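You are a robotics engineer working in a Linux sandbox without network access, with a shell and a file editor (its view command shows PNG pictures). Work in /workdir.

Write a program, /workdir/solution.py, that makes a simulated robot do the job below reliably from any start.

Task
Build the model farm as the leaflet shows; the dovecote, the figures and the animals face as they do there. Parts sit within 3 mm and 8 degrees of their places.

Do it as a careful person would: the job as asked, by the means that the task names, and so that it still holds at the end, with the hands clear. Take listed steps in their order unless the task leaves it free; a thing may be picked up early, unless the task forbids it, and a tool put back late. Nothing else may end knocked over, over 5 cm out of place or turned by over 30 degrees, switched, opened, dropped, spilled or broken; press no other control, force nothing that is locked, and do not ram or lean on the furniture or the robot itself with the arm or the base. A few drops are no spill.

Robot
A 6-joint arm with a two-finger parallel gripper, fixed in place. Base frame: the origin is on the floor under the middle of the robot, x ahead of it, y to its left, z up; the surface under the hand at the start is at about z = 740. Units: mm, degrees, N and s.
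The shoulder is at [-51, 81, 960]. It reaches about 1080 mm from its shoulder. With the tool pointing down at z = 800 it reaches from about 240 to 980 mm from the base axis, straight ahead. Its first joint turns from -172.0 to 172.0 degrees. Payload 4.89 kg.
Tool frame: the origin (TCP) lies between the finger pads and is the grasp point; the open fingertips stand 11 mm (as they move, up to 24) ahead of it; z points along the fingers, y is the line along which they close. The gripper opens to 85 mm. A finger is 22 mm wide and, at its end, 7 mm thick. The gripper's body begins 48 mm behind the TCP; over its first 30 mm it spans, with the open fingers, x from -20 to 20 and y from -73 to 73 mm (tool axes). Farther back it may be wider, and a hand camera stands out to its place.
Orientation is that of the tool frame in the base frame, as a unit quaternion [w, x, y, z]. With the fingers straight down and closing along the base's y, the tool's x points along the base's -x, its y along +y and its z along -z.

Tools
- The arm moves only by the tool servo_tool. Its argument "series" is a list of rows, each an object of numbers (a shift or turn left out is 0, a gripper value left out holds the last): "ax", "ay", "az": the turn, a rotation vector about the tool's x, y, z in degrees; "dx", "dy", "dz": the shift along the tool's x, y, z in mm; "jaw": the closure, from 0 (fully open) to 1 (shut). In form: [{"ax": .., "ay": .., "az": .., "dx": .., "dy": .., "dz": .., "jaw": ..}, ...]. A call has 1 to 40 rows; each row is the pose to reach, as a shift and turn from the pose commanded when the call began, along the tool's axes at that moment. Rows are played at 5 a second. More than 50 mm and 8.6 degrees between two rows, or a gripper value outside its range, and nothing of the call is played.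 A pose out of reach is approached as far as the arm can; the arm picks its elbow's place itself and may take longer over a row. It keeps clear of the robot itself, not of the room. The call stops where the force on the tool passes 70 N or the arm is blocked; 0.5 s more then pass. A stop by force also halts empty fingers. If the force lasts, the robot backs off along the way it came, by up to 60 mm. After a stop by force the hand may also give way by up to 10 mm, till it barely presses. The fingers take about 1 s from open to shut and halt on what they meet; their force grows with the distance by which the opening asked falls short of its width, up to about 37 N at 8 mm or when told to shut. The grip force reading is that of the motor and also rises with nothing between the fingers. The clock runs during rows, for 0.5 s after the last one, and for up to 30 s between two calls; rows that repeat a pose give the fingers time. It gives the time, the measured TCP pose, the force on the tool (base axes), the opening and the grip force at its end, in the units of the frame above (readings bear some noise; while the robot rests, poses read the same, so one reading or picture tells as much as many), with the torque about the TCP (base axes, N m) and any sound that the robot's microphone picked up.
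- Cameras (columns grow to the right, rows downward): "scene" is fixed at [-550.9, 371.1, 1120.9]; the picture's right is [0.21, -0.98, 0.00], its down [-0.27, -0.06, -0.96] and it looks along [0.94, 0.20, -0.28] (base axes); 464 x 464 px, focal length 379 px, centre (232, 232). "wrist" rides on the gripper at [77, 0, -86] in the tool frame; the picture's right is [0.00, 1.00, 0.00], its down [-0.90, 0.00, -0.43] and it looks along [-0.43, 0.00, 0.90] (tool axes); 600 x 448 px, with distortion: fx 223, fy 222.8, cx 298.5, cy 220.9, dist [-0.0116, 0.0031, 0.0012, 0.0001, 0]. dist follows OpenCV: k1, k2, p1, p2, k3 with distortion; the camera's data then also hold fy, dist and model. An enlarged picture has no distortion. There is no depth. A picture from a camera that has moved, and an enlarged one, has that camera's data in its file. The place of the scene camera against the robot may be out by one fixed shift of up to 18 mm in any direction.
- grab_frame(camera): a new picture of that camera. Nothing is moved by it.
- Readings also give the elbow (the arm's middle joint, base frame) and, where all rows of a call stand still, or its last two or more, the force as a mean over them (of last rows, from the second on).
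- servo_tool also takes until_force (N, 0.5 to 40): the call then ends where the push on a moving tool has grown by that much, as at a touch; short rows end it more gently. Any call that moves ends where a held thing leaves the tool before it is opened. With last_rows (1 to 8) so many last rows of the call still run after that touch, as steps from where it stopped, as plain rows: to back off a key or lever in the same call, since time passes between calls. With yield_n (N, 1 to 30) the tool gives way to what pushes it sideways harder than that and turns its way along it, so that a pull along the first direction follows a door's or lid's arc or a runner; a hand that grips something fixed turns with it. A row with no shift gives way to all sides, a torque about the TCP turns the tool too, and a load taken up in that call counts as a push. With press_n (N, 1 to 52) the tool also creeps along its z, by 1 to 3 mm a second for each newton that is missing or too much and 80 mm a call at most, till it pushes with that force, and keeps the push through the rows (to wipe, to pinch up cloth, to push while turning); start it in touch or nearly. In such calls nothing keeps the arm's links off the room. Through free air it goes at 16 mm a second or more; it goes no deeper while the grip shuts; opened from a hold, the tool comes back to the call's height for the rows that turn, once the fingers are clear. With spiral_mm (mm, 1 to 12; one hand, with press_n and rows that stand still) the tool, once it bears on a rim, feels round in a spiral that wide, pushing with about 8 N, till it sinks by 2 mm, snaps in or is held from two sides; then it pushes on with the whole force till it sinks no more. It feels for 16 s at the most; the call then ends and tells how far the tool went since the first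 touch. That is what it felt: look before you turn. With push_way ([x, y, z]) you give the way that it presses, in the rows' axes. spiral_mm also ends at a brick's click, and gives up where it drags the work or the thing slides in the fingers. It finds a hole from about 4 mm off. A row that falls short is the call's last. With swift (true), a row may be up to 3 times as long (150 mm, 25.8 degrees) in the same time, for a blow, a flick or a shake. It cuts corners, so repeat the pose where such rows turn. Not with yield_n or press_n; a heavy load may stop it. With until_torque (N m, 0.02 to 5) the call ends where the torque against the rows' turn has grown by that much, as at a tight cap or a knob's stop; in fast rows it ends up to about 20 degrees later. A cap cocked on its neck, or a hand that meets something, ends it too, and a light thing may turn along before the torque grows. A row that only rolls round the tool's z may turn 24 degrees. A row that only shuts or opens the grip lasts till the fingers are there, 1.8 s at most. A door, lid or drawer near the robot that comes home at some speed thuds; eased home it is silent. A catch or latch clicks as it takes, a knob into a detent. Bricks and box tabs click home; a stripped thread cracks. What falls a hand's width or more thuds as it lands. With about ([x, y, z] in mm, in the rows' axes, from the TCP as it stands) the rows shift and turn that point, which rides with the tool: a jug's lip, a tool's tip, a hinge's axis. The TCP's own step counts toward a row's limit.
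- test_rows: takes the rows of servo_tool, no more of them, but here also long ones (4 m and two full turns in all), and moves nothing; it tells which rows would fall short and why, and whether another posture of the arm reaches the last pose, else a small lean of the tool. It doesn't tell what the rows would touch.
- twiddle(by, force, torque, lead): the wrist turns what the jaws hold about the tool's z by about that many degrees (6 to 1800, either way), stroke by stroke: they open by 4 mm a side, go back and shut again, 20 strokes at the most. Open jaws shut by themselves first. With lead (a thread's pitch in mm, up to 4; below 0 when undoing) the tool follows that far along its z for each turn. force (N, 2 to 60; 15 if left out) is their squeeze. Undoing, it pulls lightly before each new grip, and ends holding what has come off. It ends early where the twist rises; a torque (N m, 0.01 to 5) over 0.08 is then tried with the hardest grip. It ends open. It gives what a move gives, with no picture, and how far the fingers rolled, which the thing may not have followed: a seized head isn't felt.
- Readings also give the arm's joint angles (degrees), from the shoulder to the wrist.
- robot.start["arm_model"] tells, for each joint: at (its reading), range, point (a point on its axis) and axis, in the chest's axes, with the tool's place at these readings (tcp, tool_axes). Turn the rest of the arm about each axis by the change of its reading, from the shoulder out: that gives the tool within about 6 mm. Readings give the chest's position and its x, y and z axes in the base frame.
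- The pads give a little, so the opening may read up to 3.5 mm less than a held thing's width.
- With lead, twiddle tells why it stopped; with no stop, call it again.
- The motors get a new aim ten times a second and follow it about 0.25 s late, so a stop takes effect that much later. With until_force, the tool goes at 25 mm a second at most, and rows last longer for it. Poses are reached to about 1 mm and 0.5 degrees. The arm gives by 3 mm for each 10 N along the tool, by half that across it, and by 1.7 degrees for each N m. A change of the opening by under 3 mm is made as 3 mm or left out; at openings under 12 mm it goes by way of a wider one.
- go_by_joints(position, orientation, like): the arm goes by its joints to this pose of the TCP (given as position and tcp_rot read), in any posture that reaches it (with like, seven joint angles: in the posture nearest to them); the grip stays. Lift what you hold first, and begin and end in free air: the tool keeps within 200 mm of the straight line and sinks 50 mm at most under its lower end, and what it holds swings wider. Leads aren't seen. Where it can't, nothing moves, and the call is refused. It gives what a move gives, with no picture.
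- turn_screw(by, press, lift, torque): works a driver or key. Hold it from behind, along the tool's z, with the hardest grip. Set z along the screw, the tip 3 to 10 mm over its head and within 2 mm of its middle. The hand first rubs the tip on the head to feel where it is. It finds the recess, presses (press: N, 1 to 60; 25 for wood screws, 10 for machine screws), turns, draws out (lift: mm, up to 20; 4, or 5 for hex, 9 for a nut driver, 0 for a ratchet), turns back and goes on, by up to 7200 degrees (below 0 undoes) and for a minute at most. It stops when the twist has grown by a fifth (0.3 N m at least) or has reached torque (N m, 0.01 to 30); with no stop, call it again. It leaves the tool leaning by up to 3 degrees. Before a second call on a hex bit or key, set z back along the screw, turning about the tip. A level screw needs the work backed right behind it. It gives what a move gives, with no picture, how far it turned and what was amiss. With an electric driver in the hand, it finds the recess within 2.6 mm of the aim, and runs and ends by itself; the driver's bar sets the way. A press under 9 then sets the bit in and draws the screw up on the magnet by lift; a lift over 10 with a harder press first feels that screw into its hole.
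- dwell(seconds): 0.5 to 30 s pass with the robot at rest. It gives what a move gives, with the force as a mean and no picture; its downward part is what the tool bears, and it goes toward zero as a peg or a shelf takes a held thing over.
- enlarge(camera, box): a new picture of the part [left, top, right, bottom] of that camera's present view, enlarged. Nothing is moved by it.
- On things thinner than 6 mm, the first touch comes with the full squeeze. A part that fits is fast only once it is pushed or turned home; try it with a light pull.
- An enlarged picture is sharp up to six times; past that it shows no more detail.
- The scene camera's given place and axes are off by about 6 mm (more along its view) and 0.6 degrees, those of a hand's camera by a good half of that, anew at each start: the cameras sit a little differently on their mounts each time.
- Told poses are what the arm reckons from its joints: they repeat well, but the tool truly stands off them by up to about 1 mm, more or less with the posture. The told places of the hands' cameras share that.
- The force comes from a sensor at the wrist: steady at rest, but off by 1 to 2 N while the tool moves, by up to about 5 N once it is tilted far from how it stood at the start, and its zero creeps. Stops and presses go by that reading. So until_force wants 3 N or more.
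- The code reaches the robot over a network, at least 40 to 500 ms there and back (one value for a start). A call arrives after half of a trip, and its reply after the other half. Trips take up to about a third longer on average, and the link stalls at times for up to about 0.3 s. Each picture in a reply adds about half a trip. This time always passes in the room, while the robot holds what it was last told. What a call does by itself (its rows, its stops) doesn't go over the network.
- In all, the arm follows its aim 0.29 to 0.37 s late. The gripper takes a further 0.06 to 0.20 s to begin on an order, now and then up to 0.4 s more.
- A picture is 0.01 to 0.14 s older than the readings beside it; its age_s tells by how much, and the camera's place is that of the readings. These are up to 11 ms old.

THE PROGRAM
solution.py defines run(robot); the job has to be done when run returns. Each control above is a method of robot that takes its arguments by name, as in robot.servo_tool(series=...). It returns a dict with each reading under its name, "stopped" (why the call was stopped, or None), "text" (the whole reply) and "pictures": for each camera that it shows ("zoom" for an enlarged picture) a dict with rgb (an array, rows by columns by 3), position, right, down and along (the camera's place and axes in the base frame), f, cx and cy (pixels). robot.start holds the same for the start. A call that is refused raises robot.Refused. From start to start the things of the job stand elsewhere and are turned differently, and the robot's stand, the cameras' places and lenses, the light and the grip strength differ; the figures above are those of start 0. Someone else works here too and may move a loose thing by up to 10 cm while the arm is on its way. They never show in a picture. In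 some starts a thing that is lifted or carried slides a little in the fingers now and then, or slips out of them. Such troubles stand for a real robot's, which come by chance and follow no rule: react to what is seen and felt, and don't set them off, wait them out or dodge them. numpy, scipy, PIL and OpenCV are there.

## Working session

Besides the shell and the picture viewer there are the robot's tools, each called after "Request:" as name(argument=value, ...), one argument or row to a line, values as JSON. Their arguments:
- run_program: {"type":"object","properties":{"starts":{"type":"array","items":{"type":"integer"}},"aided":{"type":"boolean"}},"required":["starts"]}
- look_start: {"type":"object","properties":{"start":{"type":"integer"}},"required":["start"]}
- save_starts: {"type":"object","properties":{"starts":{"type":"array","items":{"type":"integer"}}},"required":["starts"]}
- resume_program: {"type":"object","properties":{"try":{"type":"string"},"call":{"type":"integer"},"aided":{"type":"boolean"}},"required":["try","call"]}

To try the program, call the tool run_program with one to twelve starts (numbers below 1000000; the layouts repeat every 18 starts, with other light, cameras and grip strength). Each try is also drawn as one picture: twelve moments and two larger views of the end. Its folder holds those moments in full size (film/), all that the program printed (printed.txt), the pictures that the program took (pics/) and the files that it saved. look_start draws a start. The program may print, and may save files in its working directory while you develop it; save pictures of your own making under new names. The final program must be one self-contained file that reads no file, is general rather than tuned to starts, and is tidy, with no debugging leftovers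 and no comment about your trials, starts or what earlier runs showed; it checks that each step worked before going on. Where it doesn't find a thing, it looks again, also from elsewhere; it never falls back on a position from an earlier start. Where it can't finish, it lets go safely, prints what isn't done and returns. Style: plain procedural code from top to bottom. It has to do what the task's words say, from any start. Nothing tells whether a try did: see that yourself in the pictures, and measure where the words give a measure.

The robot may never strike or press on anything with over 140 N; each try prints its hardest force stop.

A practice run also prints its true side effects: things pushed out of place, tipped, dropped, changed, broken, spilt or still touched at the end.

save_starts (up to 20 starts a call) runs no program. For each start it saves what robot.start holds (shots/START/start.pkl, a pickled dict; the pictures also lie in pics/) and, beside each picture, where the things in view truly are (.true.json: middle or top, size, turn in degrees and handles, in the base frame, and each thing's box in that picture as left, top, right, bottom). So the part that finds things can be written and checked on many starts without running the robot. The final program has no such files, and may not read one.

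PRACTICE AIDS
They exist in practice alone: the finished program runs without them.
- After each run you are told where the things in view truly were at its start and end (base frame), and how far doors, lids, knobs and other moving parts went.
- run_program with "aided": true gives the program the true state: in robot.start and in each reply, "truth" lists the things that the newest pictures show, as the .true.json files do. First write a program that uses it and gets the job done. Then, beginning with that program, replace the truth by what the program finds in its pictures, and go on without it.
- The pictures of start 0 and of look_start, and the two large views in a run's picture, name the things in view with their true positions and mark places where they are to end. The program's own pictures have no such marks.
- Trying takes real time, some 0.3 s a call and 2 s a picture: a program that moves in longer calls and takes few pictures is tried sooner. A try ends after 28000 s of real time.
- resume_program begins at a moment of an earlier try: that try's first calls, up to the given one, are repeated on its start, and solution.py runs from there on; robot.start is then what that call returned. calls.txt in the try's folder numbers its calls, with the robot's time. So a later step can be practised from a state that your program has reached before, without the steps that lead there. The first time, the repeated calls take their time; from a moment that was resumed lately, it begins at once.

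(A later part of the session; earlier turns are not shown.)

```bash
cd /workdir/dev; cat src/j_run.py; cat dtrace.py
```

```text
# --------------------------------------------------------------------------------------------------------------- job

def begin(robot):
    """The state of the job. Until the plate is found, the farm's frame is the base frame."""
    start = robot.start
    job = SimpleNamespace(robot=robot, farm=np.eye(4), mount=np.zeros(7), lens=make_view(start["pictures"]["wrist"]),
                          furniture=solid(furniture()), leaflet=solid(leaflet()), hold=0,
                          shoulder=np.add(start["chest position"], start["arm_model"]["point"][0]))
    read(job, start)
    job.aim, job.camera = job.tool, inverse(job.told) @ job.lens.told
    job.ground = raise_heights(np.full(MAP_SIZE, TABLE, np.float32), solid(furniture() + leaflet()), np.eye(4))
    lawn = model(plate(), area=1e4)
    job.lawn, job.plate = trimmed(lawn, lawn.rim.at[:, 2] > PLATE_TOP - 1), np.eye(4)
    job.parts, job.places = make_parts(job.lawn)
    seams = model([(WOOD, points) for _, points in furniture() + plate()[1:]], area=1e5).rim.at
    job.seams = seams[(seams[:, 2] > TABLE - 1) & (seams[:, 1] < 200)]
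    return job


def build(job):
    """Fills the places in the leaflet's order, as long as there is hope."""
    while True:
        place = next((place for place in job.places if sitter(job, place) is None), None)
        if place is None or place.tries > 7:
            return
        place.tries += 1
        fill(job, place)


def run(robot):
    job = begin(robot)
    if not calibrate(job):
        print("Not done: the base plate was not found.")
        return
    survey(job, (-140, -40, 90))
    for part in job.parts:
        if part.pose is None:
            recover(job, part)
    for _ in range(3):
        build(job)
        look_around(job, np.zeros(2), 140)
        if all(sitter(job, place) or place.tries > 7 for place in job.places):
            break
    missing = [place.kind.name for place in job.places if sitter(job, place) is None]
    print("Not done: " + ", ".join(missing) if missing else "The farm is built.")
import pickle, time, os
cv2.setNumThreads(1)
_T0 = time.time()
_N = [0]
np.set_printoptions(suppress=True, linewidth=220, precision=2)
def trace(job, what, *a):
    f = open("trace.txt", "a")
    if what == "move":
        r, T, o = a
        job.t = r["t"]; _N[0] += 1
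        D = inverse(T) @ job.tool
        extra = [l for l in r["text"].split("\n") if l.split(":")[0] not in ("t", "position", "mean force", "tcp_rot", "contact_force", "ft_torque", "grip_width", "finger_force", "elbow", "chest position", "chest axes", "joint angles", "joints allow a turn about the tool's z of")]
        print(f"  mv t={r['t']:.1f} at", job.tool[:3, 3], "err", job.tool[:3, 3] - T[:3, 3], turn_vector(D), "F", job.force, "gap", r["grip_width"], r["finger_force"], o or "", r["stopped"] or "", extra or "", file=f)
    elif what == "snap":
        v = a[0]; v.n = _N[0] = _N[0] + 1
        os.makedirs("v", exist_ok=True)
        pickle.dump(dict(told=v.told, told_f=v.told_f, centre=v.centre, size=v.size, tool=v.tool, gap=job.gap, farm=job.farm, mount=job.mount, truth=a[1].get("truth"),
                         png=cv2.imencode(".png", v.rgb)[1]), open(f"v/{v.n:04d}.pkl", "wb"))
        print(f"  snap {v.n}", file=f)
    else:
        print(f"[{getattr(job, 't', 0):.0f}s real {time.time() - _T0:.0f} cpu {time.process_time():.0f}]", what, *[np.round(x, 2) if isinstance(x, (float, np.ndarray)) else x for x in a], file=f)
```

```bash
cd /workdir/dev; cat src/a_geom.py src/d_see.py
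```

```text
"""Builds the model farm of the leaflet.

All parts and the furniture are known as sets of convex pieces. The hand camera is calibrated on the green base plate,
the parts are found by fitting their shapes to pictures, and each is then gripped, stood up if it lies, led into its
socket under the camera's eye and checked there.

Lengths are in mm, angles in degrees, poses are 4 x 4 matrices. Unless told otherwise they are in the farm's frame:
the origin lies on the work board under the middle of the base plate, x runs to the right, y towards the leaflet.
"""
import functools
import itertools
from types import SimpleNamespace

import cv2
import numpy as np
from scipy import ndimage
from scipy.optimize import least_squares
from scipy.spatial import ConvexHull
from scipy.spatial.distance import cdist
from scipy.spatial.transform import Rotation

RANDOM = np.random.default_rng(0)
X, Y, Z = np.eye(3)


# ---------------------------------------------------------------------------------------------------------- geometry

def unit(v):
    v = np.asarray(v, float)
    return v / np.maximum(np.linalg.norm(v, axis=-1, keepdims=True), 1e-9)


def pose(place=(0, 0, 0), axes=np.eye(3)):
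    T = np.eye(4)
    T[:3, :3], T[:3, 3] = axes, place
    return T


def turn(axis, degrees):
    return pose(axes=Rotation.from_rotvec(np.asarray(axis) * degrees, degrees=True).as_matrix())


def inverse(T):
    return pose(-T[:3, :3].T @ T[:3, 3], T[:3, :3].T)


def apply(T, points):
    return np.asarray(points, float) @ T[:3, :3].T + T[:3, 3]


def nudge(step):
    """The pose for a shift (step[:3]) and a rotation vector (step[3:6])."""
    return pose(step[:3], Rotation.from_rotvec(step[3:6], degrees=True).as_matrix())


def turn_vector(T):
    return Rotation.from_matrix(T[:3, :3]).as_rotvec(degrees=True)


def angle(a, b):
    return float(np.degrees(np.arccos(np.clip(unit(a) @ unit(b), -1, 1))))


def turn_onto(a, b):
    """The shortest turn that takes direction a to direction b."""
    axis = np.cross(a, b)
    if np.linalg.norm(axis) < 1e-6:
        axis = np.cross(a, X if abs(a[0]) < 0.9 else Y)
    return turn(unit(axis), angle(a, b))


def hull(material, points):
    return material, np.array(points, float)


def box(material, size, foot=(0, 0, 0)):
    """A box whose bottom has its middle at foot."""
    return hull(material, np.array(list(itertools.product((-.5, .5), (-.5, .5), (0, 1)))) * size + foot)


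def lathe(material, profile, at=(0, 0, 0), sides=16):
    """A round piece about an upright axis; profile lists (radius, height)."""
    around = np.arange(sides) * 2 * np.pi / sides
    return hull(material, np.array([(r * np.cos(a), r * np.sin(a), z) for r, z in profile for a in around]) + at)


def rod(material, a, b, radius):
    way = np.subtract(b, a)
    points = lathe(material, [(radius, 0), (radius, np.linalg.norm(way))], sides=12)[1]
    return hull(material, apply(turn_onto(Z, unit(way)), points) + a)


def egg(material, middle, radii, dip=0):
    """An ellipsoid whose x axis dips by so many degrees."""
    profile = [(np.sin(a), np.cos(a)) for a in np.linspace(0, np.pi, 9)]
    points = lathe(material, profile, sides=12)[1][:, ::-1] * radii
    return hull(material, apply(turn(Y, dip), points) + middle)


def gable(material, length, width, eaves, ridge):
    return prism(material, length / 2, [(-width / 2, eaves), (width / 2, eaves), (0, ridge)])


def arch(material, x, y, width, bottom, top):
    r = width / 2
    outline = [(-r, bottom), (r, bottom)] + [(r * np.cos(a), top - r + r * np.sin(a)) for a in np.linspace(0, np.pi, 7)]
    return hull(material, [(x + dx, y + dy, z) for dx, z in outline for dy in (-.2, .5)])


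def opening(material, size, at):
    """A hole in a level face, drawn as a thin patch. One size makes it round."""
    if np.isscalar(size):
        return lathe(material, [(size / 2, -.08), (size / 2, .08)], at)
    return box(material, (*size, .16), np.subtract(at, (0, 0, .08)))


def prism(material, half_depth, outline):
    """A piece of even depth along x; outline lists (y, z)."""
    return hull(material, [(x, y, z) for x in (-half_depth, half_depth) for y, z in outline])


def solid(pieces):
    """Convex pieces as bounding planes, for tests of rays and points."""
    hulls = [ConvexHull(points) for _, points in pieces]
    planes = [h.equations[np.unique(h.equations.round(4), axis=0, return_index=True)[1]] for h in hulls]
    corners = [h.points[h.vertices] for h in hulls]
    every = np.vstack(corners)
    middle = (every.min(0) + every.max(0)) / 2
    return SimpleNamespace(hulls=hulls, planes=np.vstack(planes), first=np.cumsum([0] + [len(p) for p in planes[:-1]]),
                           corners=corners, every=every, middle=middle,
                           radius=np.linalg.norm(every - middle, axis=1).max())


def gaps(shape, points):
    """About how far each point lies outside each piece; below zero it is inside."""
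    return np.maximum.reduceat(points @ shape.planes[:, :3].T + shape.planes[:, 3], shape.first, axis=1)


def hidden(shape, points, eye, swell=-.15):
    """Which points the shape, grown by swell, hides from the eye. All is in the shape's frame."""
    start = points @ shape.planes[:, :3].T + shape.planes[:, 3] - swell
    rate = (eye - points) @ shape.planes[:, :3].T
    share = -start / np.where(np.abs(rate) < 1e-9, 1e-9, rate)
    enter = np.maximum.reduceat(np.where(rate <= -1e-9, share, 0), shape.first, axis=1)
    leave = np.minimum.reduceat(np.where(rate > -1e-9, share, 1), shape.first, axis=1)
    return (np.maximum(enter, 0) < np.minimum(leave, 1)).any(1)


def edge_samples(h, spacing):
    """Rows of a point, the edge's direction and the normals of its two faces, along the edges of a convex hull."""
    normals, rows = h.equations[:, :3], []
    for face, corner in itertools.product(range(len(h.simplices)), range(3)):
        other = h.neighbors[face, corner]
        a, b = h.points[np.delete(h.simplices[face], corner)]
        length = np.linalg.norm(b - a)
        if other > face and normals[face] @ normals[other] < .9999 and length > .8:
            count = max(1, int(length / spacing))
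            rows += [(*(a + (b - a) * (k + .5) / count), *(b - a) / length, *normals[face], *normals[other])
                     for k in range(count)]
    return np.array(rows)


def face_samples(h, area):
    """Rows of a point and its normal, one for so much area of a convex hull's surface."""
    triangles = h.points[h.simplices]
    areas = np.linalg.norm(np.cross(triangles[:, 1] - triangles[:, 0], triangles[:, 2] - triangles[:, 0]), axis=1)
    count = max(1, round(h.area / area))
    faces = np.searchsorted(np.cumsum(areas) / areas.sum(), (np.arange(count) + .5) / count)
    points = np.einsum("ni,nij->nj", RANDOM.dirichlet((1, 1, 1), count), triangles[faces])
    return np.hstack([points, h.equations[faces, :3]])


def bare_samples(shape, samples):
    """Joins the pieces' samples in random order, leaving out buried ones; the first column numbers the piece."""
    rows = RANDOM.permutation(np.vstack([np.insert(rows, 0, index, axis=1) for index, rows in enumerate(samples)]))
    outside = gaps(shape, rows[:, 1:4])
    outside[np.arange(len(rows)), rows[:, 0].astype(int)] = 1
    return rows[outside.min(1) > .02]


def model(pieces, spacing=1.5, area=2.):
    """A solid with samples of its edges (rim) and of its surface (skin). Wide roofs, whose edges are ribbed, get few."""
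    shape = solid(pieces)
    materials = np.array([material for material, _ in pieces])
    holes = np.array([np.ptp(points[:, 2]) < .2 for _, points in pieces])
    ribbed = (materials != WOOD) & [np.ptp(points[:, 1]) > 100 for _, points in pieces]
    rim = bare_samples(shape, [edge_samples(h, spacing * (4 if few else 1)) for h, few in zip(shape.hulls, ribbed)])
    rim[holes[rim[:, 0].astype(int)]] *= [1] * 7 + [-1, -1, 1] * 2  # the walls of a hole face inwards
    shape.rim = SimpleNamespace(piece=rim[:, 0], at=rim[:, 1:4], way=rim[:, 4:7], left=rim[:, 7:10], right=rim[:, 10:13],
                                sharp=(rim[:, 7:10] * rim[:, 10:13]).sum(1) < .8)
    skin = bare_samples(shape, [face_samples(h, area) for h in shape.hulls])
    shape.skin = SimpleNamespace(piece=skin[:, 0], material=materials[skin[:, 0].astype(int)], at=skin[:, 1:4],
                                 normal=skin[:, 4:7])
    return shape


def trimmed(shape, keep):
    """The shape with only some of its rim samples."""
    rim = SimpleNamespace(**{name: rows[keep] for name, rows in vars(shape.rim).items()})
    return SimpleNamespace(**{**vars(shape), "rim": rim})


# ---------------------------------------------------------------------------------------------------------- pictures

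def make_view(picture):
    """A picture with its camera's pose as told (base frame); place_view() puts it into the farm's frame.

    light holds the picture without its gamma: blur does not shift the edges in that.
    """
    rgb = np.ascontiguousarray(picture["rgb"], np.uint8)
    axes = Rotation.from_matrix(np.array([picture["right"], picture["down"], picture["along"]]).T).as_matrix()
    return SimpleNamespace(told=pose(picture["position"], axes), told_f=picture["f"],
                           centre=np.array([picture["cx"], picture["cy"]]) - .5,
                           rgb=rgb, light=(rgb / np.float32(255)) ** 2.2, edges=None, size=np.array(rgb.shape[1::-1]))


def place_view(view, farm, mount):
    """farm is the farm's pose in the base frame; mount is the camera's error: shift, turn and zoom in percent."""
    view.pose = inverse(farm) @ view.told @ nudge(mount)
    view.eye, view.f = view.pose[:3, 3], view.told_f * (1 + mount[6] / 100)
    return view


def project(view, points):
    local = (points - view.eye) @ view.pose[:3, :3]
    return view.centre + view.f * local[..., :2] / np.maximum(local[..., 2:], 1)


def in_frame(view, pixels, margin=1):
    return ((pixels >= margin) & (pixels <= view.size - 1 - margin)).all(-1)


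def sample(image, pixels):
    """The image's values at an array of pixels, rows by columns by 2."""
    pixels = np.clip(pixels, -9, 9999).astype(np.float32)
    return cv2.remap(image, pixels[..., 0], pixels[..., 1], cv2.INTER_LINEAR, borderMode=cv2.BORDER_REPLICATE)


def in_sight(view, points, others):
    """Which points lie in the picture and behind none of the others, given as (shape, pose, swell)."""
    clear = in_frame(view, project(view, points), 3)
    if not clear.any():
        return clear
    middle = points.mean(0)
    extent = np.linalg.norm(points - middle, axis=1).max()
    way = view.eye - middle
    for shape, T, swell in others:
        offset = apply(T, shape.middle) - middle
        aside = offset - way * np.clip(offset @ way / (way @ way), 0, 1)
        if np.linalg.norm(aside) < shape.radius + extent + 3 and clear.any():
            back = inverse(T)
            clear[clear] = ~hidden(shape, apply(back, points[clear]), apply(back, view.eye), swell)
    return clear


def facing_edges(shape, eye):
    """The numbers of the rim samples that make an edge for this eye, and which of all samples are contours."""
    rim = shape.rim
    left, right = (rim.left * (eye - rim.at)).sum(1), (rim.right * (eye - rim.at)).sum(1)
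    return np.flatnonzero((left * right < 0) | (rim.sharp & (left > 0))), left * right < 0


def outline(shape, T, view, others, most=500):
    """The numbers of the rim samples that should show as edges, and which of these are contours."""
    chosen, contour = facing_edges(shape, apply(inverse(T), view.eye))
    chosen = chosen[:most][in_sight(view, apply(T, shape.rim.at[chosen[:most]]), [(shape, T, -.05)] + others)]
    return chosen, contour[chosen]


def edge_frames(view, points, ways):
    """For points on edges: their pixels, the edges' normals in the picture and the pixels per mm."""
    pixels = project(view, points)
    along = unit(project(view, points + ways * .1) - pixels)
    return pixels, along[:, ::-1] * (1, -1), view.f / ((points - view.eye) @ view.pose[:3, 2])


def find_edges(view, pixels, normals, reach):
    """Looks across each expected edge, up to reach pixels; gives the offset and the contrast of the edge found."""
    steps = np.arange(-np.ceil(reach) - 3, np.ceil(reach) + 3.1, .5)
    line = pixels[:, None] + normals[:, None] * steps[:, None]
    sideways = normals[:, None, ::-1] * (1.5, -1.5)
    light = np.mean([sample(view.light, line + k * sideways) for k in (-1, 0, 1)], axis=0)
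    colours = light ** (1 / 2.2)
    slope, contrast = (np.linalg.norm(ndimage.gaussian_filter1d(profile, 1.6, axis=1, order=1, mode="nearest"), axis=2)
                       for profile in (light, colours))
    contrast = 2 * contrast[:, 1:-1] / (colours.mean((1, 2))[:, None] + .1)
    before, here, after = slope[:, :-2], slope[:, 1:-1], slope[:, 2:]
    peaks = (here >= before) & (here > after) & (np.abs(steps[1:-1]) <= reach + .5)
    merit = peaks * np.sqrt(contrast) * np.exp(-(steps[1:-1] / reach) ** 2)
    best = np.arange(len(pixels)), merit.argmax(1)
    curve = np.minimum(before[best] - 2 * here[best] + after[best], -1e-9)
    offset = steps[1:-1][best[1]] + np.clip(.25 * (before[best] - after[best]) / curve, -.25, .25)
    return offset, contrast[best] * peaks[best]


def fit_pose(shape, T, views, others, reaches=(2, 1.5, 1, .7, .5), slack=None, around=None):
    """Moves a shape till its edges lie on those in the views. Gives its pose and each view's share of matched edges.

    reaches are the search ranges of the rounds in mm. slack says how far the shape is expected to lie from T, as
    shifts and turns along the axes of the pose around.
    """
    around = pose(apply(T, shape.middle)) if around is None else around
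    slack = np.array((10, 10, 10, 20, 20, 20) if slack is None else slack, float)
    start, step, shares = inverse(around) @ T, np.zeros(6), []
    for reach in reaches:
        rates, misses, weights, shares = [], [], [], []
        for view in views:
            chosen, contour = outline(shape, T, view, others + view.hand)
            if len(chosen) < 8:
                shares.append(np.nan)
                continue
            points = apply(T, shape.rim.at[chosen])
            pixels, normals, scale = edge_frames(view, points, shape.rim.way[chosen] @ T[:3, :3].T)
            offset, contrast = find_edges(view, pixels, normals, max(1.5, reach * scale.mean()))
            moved = [around @ nudge(step + .01 * e) @ start for e in np.eye(6)]
            rates.append(np.array([((project(view, apply(M, shape.rim.at[chosen])) - pixels) * normals).sum(1) * 100
                                   for M in moved]).T / scale[:, None])
            misses.append(offset / scale)
            trust = np.clip(contrast / .06 - .15, 0, 1)
            weight = np.where(contour, 1, .5) * np.minimum(1, scale.mean() / 3)
            weights.append(trust * weight)
            hit = np.abs(offset) < np.maximum(1, .45 * scale)
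            shares.append(float(np.average(hit * np.minimum(1, trust * 3), weights=weight)))
        if not rates:
            break
        rates, misses, weights = np.vstack(rates), np.concatenate(misses), np.concatenate(weights)
        change = np.zeros(6)
        for width in (reach, .6 * reach, .4 * reach, .35 * reach):
            w = weights / (1 + ((misses - rates @ change) / width) ** 2) ** 2
            change = np.linalg.solve(rates.T @ (rates * w[:, None]) + np.diag(slack ** -2.),
                                     rates.T @ (w * misses) - step / slack ** 2)
        step = step + change
        T = around @ nudge(step) @ start
    return T, np.array(shares)
```

```bash
cd /workdir/dev; cat src/e_arm.py src/h_plan.py
```

```text
# ----------------------------------------------------------------------------------------------------------- heights

MAP_CORNER, MAP_SIZE = np.array([-800, -400]), (850, 1600)
MARGINS = (1, 3, 7)


def raise_heights(heights, shape, T):
    """Enters a shape's upper side into a height map of 1 mm cells."""
    planes = shape.planes @ inverse(T)
    for corners, faces in zip(shape.corners, np.split(planes, shape.first[1:])):
        corners = apply(T, corners)[:, :2] - MAP_CORNER
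        x0, y0 = np.maximum(corners.min(0), 0).astype(int)
        x1, y1 = np.clip(corners.max(0) + 2, 0, MAP_SIZE[::-1]).astype(int)
        x, y = np.arange(x0, x1) + MAP_CORNER[0], np.arange(y0, y1)[:, None] + MAP_CORNER[1]
        top, bottom = np.full((len(y), len(x)), 1e4), np.full((len(y), len(x)), -1e4)
        for a, b, c, d in faces:
            if c > -1e-4:
                top = np.minimum(top, (.2 * np.hypot(a, b) - d - a * x - b * y) / max(c, 1e-4))
            else:
                bottom = np.maximum(bottom, (.2 * np.hypot(a, b) - d - a * x - b * y) / c)
        patch = heights[y0:y1, x0:x1]
        patch[:] = np.where(top >= bottom, np.maximum(patch, top), patch)
    return heights


def map_heights(job, without=None):
    """Maps the furniture and all known parts but one, as they are and widened by each of the margins."""
    job.heights = job.ground.copy()
    for part in job.parts:
        if part is not without and part.pose is not None:
            raise_heights(job.heights, part.kind.body, part.pose)
    job.wide = [cv2.dilate(job.heights, cv2.getStructuringElement(cv2.MORPH_ELLIPSE, (2 * m + 1, 2 * m + 1)))
                for m in MARGINS]


def cells(points):
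    column = np.clip((points[..., 0] + (.5 - MAP_CORNER[0])).astype(np.int32), 0, MAP_SIZE[1] - 1)
    return np.clip((points[..., 1] + (.5 - MAP_CORNER[1])).astype(np.int32), 0, MAP_SIZE[0] - 1) * MAP_SIZE[1] + column


def spread(poses, points):
    """The points as each of the poses places them."""
    return points.astype(np.float32) @ poses[:, :3, :3].astype(np.float32).swapaxes(1, 2) + poses[:, None, :3, 3].astype(np.float32)


def headroom(maps, poses, cloud):
    """For each map and pose: how high the cloud stays above the map."""
    room = [np.zeros((len(maps), 0))]
    for first in range(0, len(poses), 100):
        points = spread(poses[first:first + 100], cloud)
        where = cells(points)
        room.append([(points[..., 2] - heights.take(where)).min(1) for heights in maps])
    return np.hstack(room)


# --------------------------------------------------------------------------------------------------------------- arm

def posture(job, tools):
    """How the arm stands for tool poses: the angles of its first two joints and its last one, the fifth joint's axis,
    the span from shoulder to wrist and the wrist's distance from the robot's column."""
    tools = job.farm @ tools
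    x, z = tools[..., :3, 0], tools[..., :3, 2]
    wrist = tools[..., :3, 3] - 242 * z - job.shoulder
    radius = np.hypot(wrist[..., 0], wrist[..., 1])
    swing = np.arctan2(wrist[..., 1], wrist[..., 0]) - np.arcsin(np.minimum(1, 133.9 / radius))
    across = np.stack([-np.sin(swing), np.cos(swing), 0 * swing], -1)
    axis = unit(np.cross(across, z))
    ahead, up = ((wrist + 100 * axis) * np.cross(across, Z)).sum(-1), (wrist + 100 * axis)[..., 2]
    span = np.hypot(ahead, up)
    tilt = np.arctan2(ahead, up) - np.arccos(np.clip((425 ** 2 + span ** 2 - 392 ** 2) / (2 * 425 * span), -1, 1))
    roll = np.arctan2((np.cross(axis, x) * z).sum(-1), (axis * x).sum(-1))
    return SimpleNamespace(swing=np.degrees(swing), tilt=np.degrees(tilt), roll=np.degrees(roll),
                           axis=axis @ job.farm[:3, :3], span=span, radius=radius)


def leeway(job, tools):
    """About how far each tool pose lies within the arm's reach: the joints' ranges bound it, and the robot's body."""
    arm = posture(job, tools)
    body = np.interp(arm.swing, (16, 24, 30, 36, 50, 72, 110), (-90, -38, -24, -17, -13, -12, 2))
    return np.min([812 - arm.span, arm.span - 195, arm.radius - 215, 2 * (173 - np.abs(arm.roll)), 6 * (arm.tilt - body)], 0)


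def raised(T, height):
    return pose((0, 0, height)) @ T


def glide(job, start, end, stride=45., bow=0):
    """Poses from start to end: the tool tilts the short way, the last joint turns evenly and the TCP goes straight, or
    in a bow away from the robot."""
    rolls = posture(job, np.array([start, end])).roll
    outward = unit(((start + end)[:3, 3] / 2 - apply(inverse(job.farm), job.shoulder)) * (1, 1, 0))
    count = max(1, int(np.ceil((np.linalg.norm(end[:3, 3] - start[:3, 3]) + 4 * abs(bow)) / stride)))
    while True:
        shares = np.linspace(0, 1, count + 1)
        poses = start + (end - start) * shares[:, None, None]
        poses[:, :3, 3] += bow * (1 - np.abs(2 * shares - 1) ** 3)[:, None] * outward
        z = poses[:, :3, 2] = unit(poses[:, :3, 2])
        axis, roll = posture(job, poses).axis, np.radians(np.interp(shares, (0, 1), rolls))[:, None]
        poses[:, :3, 0] = axis * np.cos(roll) + np.cross(z, axis) * np.sin(roll)
        poses[:, :3, 1] = np.cross(z, poses[:, :3, 0])
        turns = Rotation.from_matrix(poses[:-1, :3, :3].swapaxes(1, 2) @ poses[1:, :3, :3]).magnitude()
        if np.degrees(turns.max()) < 8 or count > 300:
            return list(poses[1:])
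        count += 1


def read(job, reply):
    job.told = pose(reply["position"], Rotation.from_quat(reply["tcp_rot"], scalar_first=True).as_matrix())
    job.tool = inverse(job.farm) @ job.told
    job.gap = reply["grip_width"]
    job.force = np.array(reply.get("mean force", reply["contact_force"])) @ job.farm[:3, :3]


def move(job, poses, gap=None, **options):
    """Leads the tool through the poses and tells whether it got to the last.

    Rows count from the commanded pose, which is not told; job.aim reckons it and is drawn towards the readings.
    """
    for first in range(0, len(poses), 36):
        series = []
        for T in poses[first:first + 36]:
            step = inverse(job.aim) @ T
            row = dict(zip(("dx", "dy", "dz", "ax", "ay", "az"), np.r_[step[:3, 3], turn_vector(step)].round(3).tolist()))
            series.append(row if gap is None else dict(row, jaw=float(np.clip(1 - gap / 85, 0, 1))))
        reply = job.robot.servo_tool(series=series, **options)
        read(job, reply)
        trace(job, "move", reply, T, options)  # DEV
        off = inverse(T) @ job.tool
        far = np.linalg.norm(off[:3, 3])
        job.aim = job.tool if reply["stopped"] or far > 1.6 else T @ nudge(np.r_[off[:3, 3], turn_vector(off)] / 4)
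        if reply["stopped"] or far > 6:
            return False
    return True


def go(job, target, gap=None, stride=45., **options):
    """Goes straight to a pose and comes to rest there."""
    return move(job, glide(job, job.tool, target, stride) + [target] * 2, gap, **options)


def set_jaw(job, gap):
    reply = job.robot.servo_tool(series=[{"jaw": float(np.clip(1 - gap / 85, 0, 1))}] * 3)
    read(job, reply)
    trace(job, "move", reply, job.tool, {"jaw": gap})  # DEV


def feel(job, way, steps, force=4):
    """Moves the tool along a direction in such steps till it meets something. Tells whether it did."""
    poses = [pose(way * length) @ job.aim for length in np.cumsum(steps)]
    return not move(job, poses + poses[-1:], until_force=force)


def clear_of_all(job, tool, gap):
    """The tool's pose, raised till the hand clears everything however far it is shut."""
    cloud = np.vstack([hand(round(gap * share)).cloud for share in (0, .5, 1)])
    return raised(tool, max(0, 9 - headroom(job.wide[1:2], tool[None], cloud)[0, 0]))


def route(job, target, cloud, bow):
    """Poses that lead up, over everything in the cloud's way and down to the target."""
    line = np.array([job.tool] + glide(job, job.tool, target, 11, bow))
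    levels = ndimage.maximum_filter1d(line[:, 2, 3] - headroom(job.wide[-1:], line, cloud)[0] + 18, 13)
    levels = np.maximum(levels, line[:, 2, 3])
    line[:, 2, 3] = np.minimum(np.maximum.accumulate(levels), np.maximum.accumulate(levels[::-1])[::-1])
    poses = glide(job, job.tool, line[0], 30) + [line[0]] * 2 if line[0, 2, 3] > job.tool[2, 3] else []
    stops = np.r_[0:len(line) - 1:4, len(line) - 1]
    poses += [T for start, end in zip(line[stops], line[stops[1:]]) for T in glide(job, start, end, 48)] + [line[-1]] * 2
    return poses + (glide(job, line[-1], target, 25) + [target] * 2 if line[-1, 2, 3] > target[2, 3] else [])


def travel(job, target, gap=None, load=np.zeros((0, 3))):
    """Goes to the target by the route that keeps within reach best. load is a cloud of what the hand holds."""
    cloud = np.vstack([hand(round(job.gap)).cloud, hand(round(job.gap if gap is None else gap)).cloud, load])
    routes = []
    for bow in (0, 60, -60, 120, -120, 200):
        poses = route(job, target, cloud, bow)
        routes.append((np.sum(np.minimum(leeway(job, np.array(poses)), 0) ** 2), poses))
        if routes[-1][0] == 0:
            break
    if len(routes) > 1:  # DEV
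        trace(job, "routes", [int(r[0]) for r in routes])  # DEV
    return move(job, min(routes, key=lambda entry: entry[0])[1], gap)


# ------------------------------------------------------------------------------------------------------------ camera

def snap(job, points):
    """An enlarged picture from the hand's camera that just holds the points."""
    camera = job.tool @ job.camera @ nudge(job.mount)
    local = apply(inverse(camera), points)
    pixels = np.clip(job.lens.centre + job.lens.told_f * local[:, :2] / np.maximum(local[:, 2:], 1), 0, job.lens.size)
    half = min(max(50, *np.ptp(pixels, axis=0) * (.5, .67) + 3), job.lens.size[0] / 2 - 3) * np.array([1, .747])
    middle = np.clip((pixels.min(0) + pixels.max(0)) / 2, half, job.lens.size - half)
    reply = job.robot.enlarge(camera="wrist", box=np.r_[middle - half, middle + half].astype(int).tolist())
    view = place_view(make_view(reply["pictures"]["zoom"]), job.farm, job.mount)
    view.tool, view.hand = job.told, [(hand(round(job.gap)).front, job.tool, 1)]
    trace(job, "snap", view, reply)  # DEV
    return view


def cube(middle, half):
    return np.array(list(itertools.product((-1, 1), repeat=3))) * half + middle


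def viewpoint(job, target, azimuth, slant, distance, side=None):
    """A tool pose, high above all loose parts, from which the camera sees the target about as wished. The azimuth
    tells where the camera stands, seen from the target; side tells where it should lie, seen from the tool."""
    leans = [np.eye(4)] + [turn(apply(turn(Z, a), X), lean) for lean in (14, 28, 40) for a in range(0, 360, 30)]
    axes = np.array([lean @ turn(Z, yaw) @ turn(X, 180) for lean in leans for yaw in range(0, 360, 20)])
    rays = unit([(x, y, 1) for x in (-.45, 0, .45) for y in (-.27, -.5)]) @ job.camera[:3, :3].T
    offsets = np.array([job.camera[:3, 3] + ray * distance * k for ray in rays for k in (1, 1.15, 1.35)])
    tools = np.repeat(axes[:, None], len(offsets), 1)
    tools[..., :3, 3] = target - spread(axes, offsets)
    tools = tools.reshape(-1, 4, 4)
    tools = tools[(leeway(job, tools) > 12) & (posture(job, tools).tilt > -14) & (tools[:, 2, 3] > 150)]
    sight = (tools @ job.camera)[:, :3, 3] - target
    wish = apply(turn(Z, azimuth) @ turn(Y, slant), Z)
    seconds = np.maximum(np.linalg.norm(tools[:, :3, 3] - job.tool[:3, 3], axis=1) / 220,
                         np.abs(posture(job, tools).roll - posture(job, job.tool).roll) / 40)
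    cost = (np.linalg.norm(unit(sight) - wish, axis=1) * 8 + np.linalg.norm(sight, axis=1) / distance * 4
            + (1 + tools[:, 2, 2]) * 3 + seconds * .4)
    if side is not None:
        cost -= tools[:, :3, 0] @ apply(turn(Z, side), X) * 8
    tools = tools[np.argsort(cost)[:400]]
    clear = headroom(job.wide[-1:], tools, hand(85).cloud[::3])[0] > 40
    return tools[clear.argmax()] if clear.any() else None


def look(job, middle, half, azimuth, slant, distance, side=None):
    """Takes the camera to a viewpoint and pictures a box. Gives a list of one view, or of none."""
    tool = viewpoint(job, middle, azimuth, slant, distance, side)
    if tool is None:
        return []
    if not travel(job, tool):
        read(job, job.robot.dwell(seconds=1))
    return [snap(job, cube(middle, half))]


# ------------------------------------------------------------------------------------------------------------- grips

TABLE_AREA = ((-560, 550), (-254, 135))
PAD = 36  # the length of a finger's pad
LANES = np.array([0, 3, 7, 11, 15, 19, 24, 32, 45, 60])
BITES = np.array([5.5, 7.5, 9.5, 12, 15, 18, 21, 25, 29, 34, 40, 47, 55, 63])
SPARES = {5: 2.5, 9: 1, 16: 0}  # by how much the fingers may be opened wider than the part, and the cost of it
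REGRIP = 9  # the cost of putting a part down and taking it up anew


def closing_ways(kind):
    """The directions along which the fingers may close on a part: across two opposite flats."""
    if kind.build in FIGURES:
        return [X] + [apply(turn(Z, a), X) for a in range(18, 180, 36)]
    if kind.build is cypress:
        return [apply(turn(Z, a), X) for a in range(15, 180, 30)]
    if kind.build is finial:
        return [apply(turn(Z, a), X) for a in range(0, 180, 45)]
    return [X, Y, Z]


def pinches(points, facing, centre, spacing):
    """The sound pinches of a part that is given in the tool's axes: rows of the TCP, the width and a flaw.

    facing is the part of each point's normal that lies along the closing direction. Of pinches that lie closer
    together than spacing, the best is kept.
    """
    best = {}
    for lane in np.unique(np.r_[LANES, -LANES]) + centre[0]:
        aside = np.abs(points[:, 0] - lane)
        if (aside < 7).sum() < 10:
            continue
        near = aside < 23
        (x, y, z), aside, normal = points[near].T, aside[near], facing[near]
        tips = z[aside < 11].min() + BITES[:, None]
        pad = (aside < 10) & (z < tips - 1) & (z > tips - PAD)
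        high, low = np.where(pad, y, -999).max(1, keepdims=True), np.where(pad, y, 999).min(1, keepdims=True)
        bulging = ((y > high + 1.2) | (y < low - 1.2)) & (z < tips + 2) & ((aside < 13) | (z < tips - PAD))
        sides = pad & (y > high - .5) & (normal > .96), pad & (y < low + .5) & (normal < -.96)
        for k in np.flatnonzero((np.minimum(sides[0].sum(1), sides[1].sum(1)) > 1) & ~bulging.any(1)):
            width = (high - low)[k, 0]
            patches = [np.c_[x[side[k]], z[side[k]]] for side in sides]
            middles = [patch.mean(0) for patch in patches]
            sizes = [np.sqrt(patch.var(0).sum()) for patch in patches]
            depth = tips[k, 0] - finger_tip(min(width, 85))
            skew = np.linalg.norm(middles[0] - middles[1]) - sum(sizes)
            if 4 < width < 70 and skew < 2 and z.min() > depth - 43 and points[:, 2].min() > depth - 56:
                contact = np.mean(middles, 0)
                flaw = ((np.linalg.norm(contact - centre[::2]) + 12) / (np.mean(sizes) + 2) * .7 + max(skew + 2, 0) * .3
                        + abs(contact[0] - lane) * .25 + abs(lane - centre[0]) * .03
                        + max(7 - tips[k, 0] + contact[1], 0) * .4)
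                group = k, round((lane - centre[0]) / spacing)
                if flaw < best.get(group, [11])[-1]:
                    best[group] = lane, (high + low)[k, 0] / 2, depth, width, flaw
    return best.values()


def holds(kind, way):
    """The pieces of a part that may be pinched along a direction, as sets of their numbers."""
    return [range(len(kind.body.hulls))] + [[0], [1]] * int(kind.build is canopy and way[0] == 1)


def find_grips(kind):
    """All sound grips of a part: the tool's poses in the part's frame, the widths and the flaws."""
    if kind.grips is None:
        skin, tools, rows = kind.body.skin, [], []
        spacing = 4 if kind.build is cypress else 16  # the cypresses' places are tight
        for y, pieces in [(way, pieces) for way in closing_ways(kind) for pieces in holds(kind, way)]:
            points, normals, mine = skin.at[:5000], skin.normal[:5000], np.isin(skin.piece[:5000], pieces)
            for degrees in range(0, 360, 15):
                z = apply(turn(y, degrees), unit(np.cross(y, X if abs(y[0]) < .5 else Z)))
                axes = np.c_[np.cross(y, z), y, z]
                for *place, width, flaw in pinches(points[mine] @ axes, normals[mine] @ y, kind.centre @ axes, spacing):
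                    rest = points[~mine][:600] @ axes - place
                    if all((gaps(hand(round(width) + spare).front, rest) > 1).all() for spare in (0, 8, 16)):
                        tools += [pose(axes @ place, axes), pose(axes @ place, axes * (-1, -1, 1))]
                        rows += [(width, flaw)] * 2
        widths, flaws = np.array(rows).T
        kind.grips = SimpleNamespace(tools=np.array(tools), widths=widths.round().astype(int), flaws=flaws)
    return kind.grips


@functools.cache
def sweep(width, spare):
    """Points of the hand as it opens from a width and draws back."""
    shut, wide = hand(width).cloud, hand(min(width + spare, 85)).cloud
    return np.vstack([wide, shut[shut[:, 2] > finger_tip(width) - 3], wide[::5] - 20 * Z, wide[2::5] - 45 * Z])


def lean_cost(cosines):
    degrees = np.degrees(np.arccos(np.clip(cosines, -1, 1)))
    return np.where(degrees < 62, (degrees / 28) ** 2 + degrees / 30, np.inf)


def room_cost(job, tools, widths, spares):
    """For tool poses: a cost for leaning, awkward postures and lack of room, and the best of the spare openings."""
    costs = np.full((len(spares), len(tools)), np.inf)
    fit = leeway(job, np.array([tools, raised(tools, 70), raised(tools @ pose(-45 * Z), 70)])).min(0) > 3
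    base = lean_cost(-tools[:, 2, 2]) + 2 * (leeway(job, tools) < 40)
    for width in np.unique(widths):
        chosen = np.flatnonzero(fit & np.isfinite(base) & (widths == width))
        for number, (spare, cost) in enumerate(spares.items()):
            room = headroom(job.wide, tools[chosen], sweep(width, spare))
            costs[number, chosen] = np.where(room[0] > 1.2, cost + (2, 4, 1.5) @ np.clip(1 - room / 5, 0, 1), np.inf)
            chosen = chosen[room[0] > 1.2]
    return base + costs.min(0), np.array(list(spares))[costs.argmin(0)]


def rest_pose(kind, down):
    """The part at rest on the board with this direction pointing down, its centre over the origin."""
    T = turn_onto(down, -Z) @ pose(-kind.centre)
    return raised(T, -apply(T, kind.corners)[:, 2].min())


def rest_costs(kind):
    """For each way that the part can rest and each grip: the cost of that grip on open ground."""
    grips = find_grips(kind)
    costs = np.full((len(kind.rests), len(grips.tools)), np.inf)
    for number, down in enumerate(kind.rests):
        tools = rest_pose(kind, down) @ grips.tools
        leans = lean_cost(-tools[:, 2, 2])
        for width in np.unique(grips.widths):
            chosen = np.flatnonzero(np.isfinite(leans) & (grips.widths == width))
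            room = (tools[chosen, 2, :3] @ sweep(width, 9).T).min(1) + tools[chosen, 2, 3]
            costs[number, chosen] = np.where(room > 2, leans[chosen] + 7 * np.clip(1 - room / 5, 0, 1), np.inf)
    return costs


def blind(job, tools, spot):
    """For each tool pose: whether something stands between the hand's camera and the spot."""
    eyes = (tools @ job.camera)[:, None, :3, 3]
    line = spot + (eyes - spot) * np.linspace(.1, 1, 25)[:, None]
    return (line[..., 2] < job.heights.take(cells(line))).any(1)


def goal_costs(job, place):
    """For each grip: the cost of setting the part into its place with it, and the part's pose there."""
    kind, grips = place.kind, find_grips(place.kind)
    goals = place.pose @ np.array(kind.alike)
    mouth = place.pose[:3, 3] + (kind.depth + 5) * Z
    costs = np.array([room_cost(job, goal @ grips.tools, grips.widths, {6: 0})[0]
                      + 1.5 * blind(job, raised(goal @ grips.tools, kind.depth), mouth) for goal in goals])
    return costs.min(0), goals[costs.argmin(0)]


def find_plan(job, part, place):
    """The cheapest grip for the part as it lies. It leads to the place, or else to a rest from where a better grip
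    can be had. Gives None if there is no way."""
    kind, grips = part.kind, find_grips(part.kind)
    map_heights(job, part)
    direct, goals = goal_costs(job, place)
    resting = rest_costs(kind)
    onward = direct = direct + grips.flaws
    for _ in range(3):
        seconds = resting + onward
        detours = resting + .6 * grips.flaws + seconds.min(1, keepdims=True) + REGRIP
        rests, onward = np.where(detours.min(0) < direct, detours.argmin(0), -1), np.minimum(detours.min(0), direct)
    tools = part.pose @ grips.tools
    useful = np.flatnonzero(np.isfinite(onward))
    costs, spares = room_cost(job, tools[useful], grips.widths[useful], SPARES)
    costs += onward[useful] + sum(4 * np.exp(-np.linalg.norm(grips.tools[useful] - failed, axis=(1, 2)) / 8)
                                                  for failed in part.failed)
    for best in np.argsort(costs)[:40]:
        k = useful[best]
        if np.isfinite(costs[best]):
            goal = goals[k] if rests[k] < 0 else free_spot(job, part, kind.rests[rests[k]], [k, seconds[rests[k]].argmin()])
            if goal is not None:
                return SimpleNamespace(number=k, grip=grips.tools[k], width=grips.widths[k], spare=spares[best],
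                                       goal=goal, final=rests[k] < 0, cost=costs[best])
    return None


def free_spot(job, part, down, chosen):
    """A pose on the bare board with room all round, in which the two chosen grips can be used; the second of them
    may have the camera on either side."""
    kind, grips = part.kind, part.kind.grips
    lying = rest_pose(kind, down)
    spots = np.array([(x, y, 0) for x in range(-375, 376, 25) for y in (-165, -140, -115, -60)])
    poses = np.array([pose(spot) @ turn(Z, yaw) @ lying for spot in spots for yaw in range(0, 360, 30)])
    ring = apply(lying, kind.cloud[::3]) * (1, 1, 0)
    halo = apply(inverse(lying), np.vstack([ring + 12 * way for way in (X, -X, Y, -Y)]))
    poses = poses[(headroom(job.wide[-1:], poses, halo)[0] > -.5) & (headroom([-job.heights], poses, halo)[0] < .5)]
    first, *seconds = (room_cost(job, poses @ grips.tools[k], np.full(len(poses), grips.widths[k]), {16: 0})[0]
                       for k in (chosen[0], chosen[1], chosen[1] ^ 1))
    costs = first + np.minimum(*seconds) + np.linalg.norm(poses[:, :2, 3], axis=1) / 200
    return poses[costs.argmin()] if np.isfinite(costs).any() else None


def find_slide(job, part, place):
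    """For a part that is hemmed in: the shift along the ground after which it can be gripped best, or None."""
    start, best = part.pose, (np.inf, None)
    map_heights(job, part)
    level = job.heights.take(cells(apply(start, part.kind.centre)))
    for length, heading in itertools.product((10, 25), range(0, 360, 45)):
        shift = apply(turn(Z, heading), length * X)
        path = np.array([pose(shift * share) @ start for share in (.3, .6, 1)])
        below = job.heights.take(cells(cube(apply(path[-1], part.kind.centre), 12)))
        if headroom([job.heights], path, part.kind.cloud).min() > -2.5 and on_table(apply(path[-1], part.kind.centre), 14):
            part.pose = path[-1]
            plan = find_plan(job, part, place)
            if plan is not None:
                best = min(best, (plan.cost + length / 10 + np.abs(below - level).mean(), shift), key=lambda entry: entry[0])
    part.pose = start
    return best[1]


def on_table(point, margin):
    return all(low + margin < value < high - margin for value, (low, high) in zip(point, TABLE_AREA))
```

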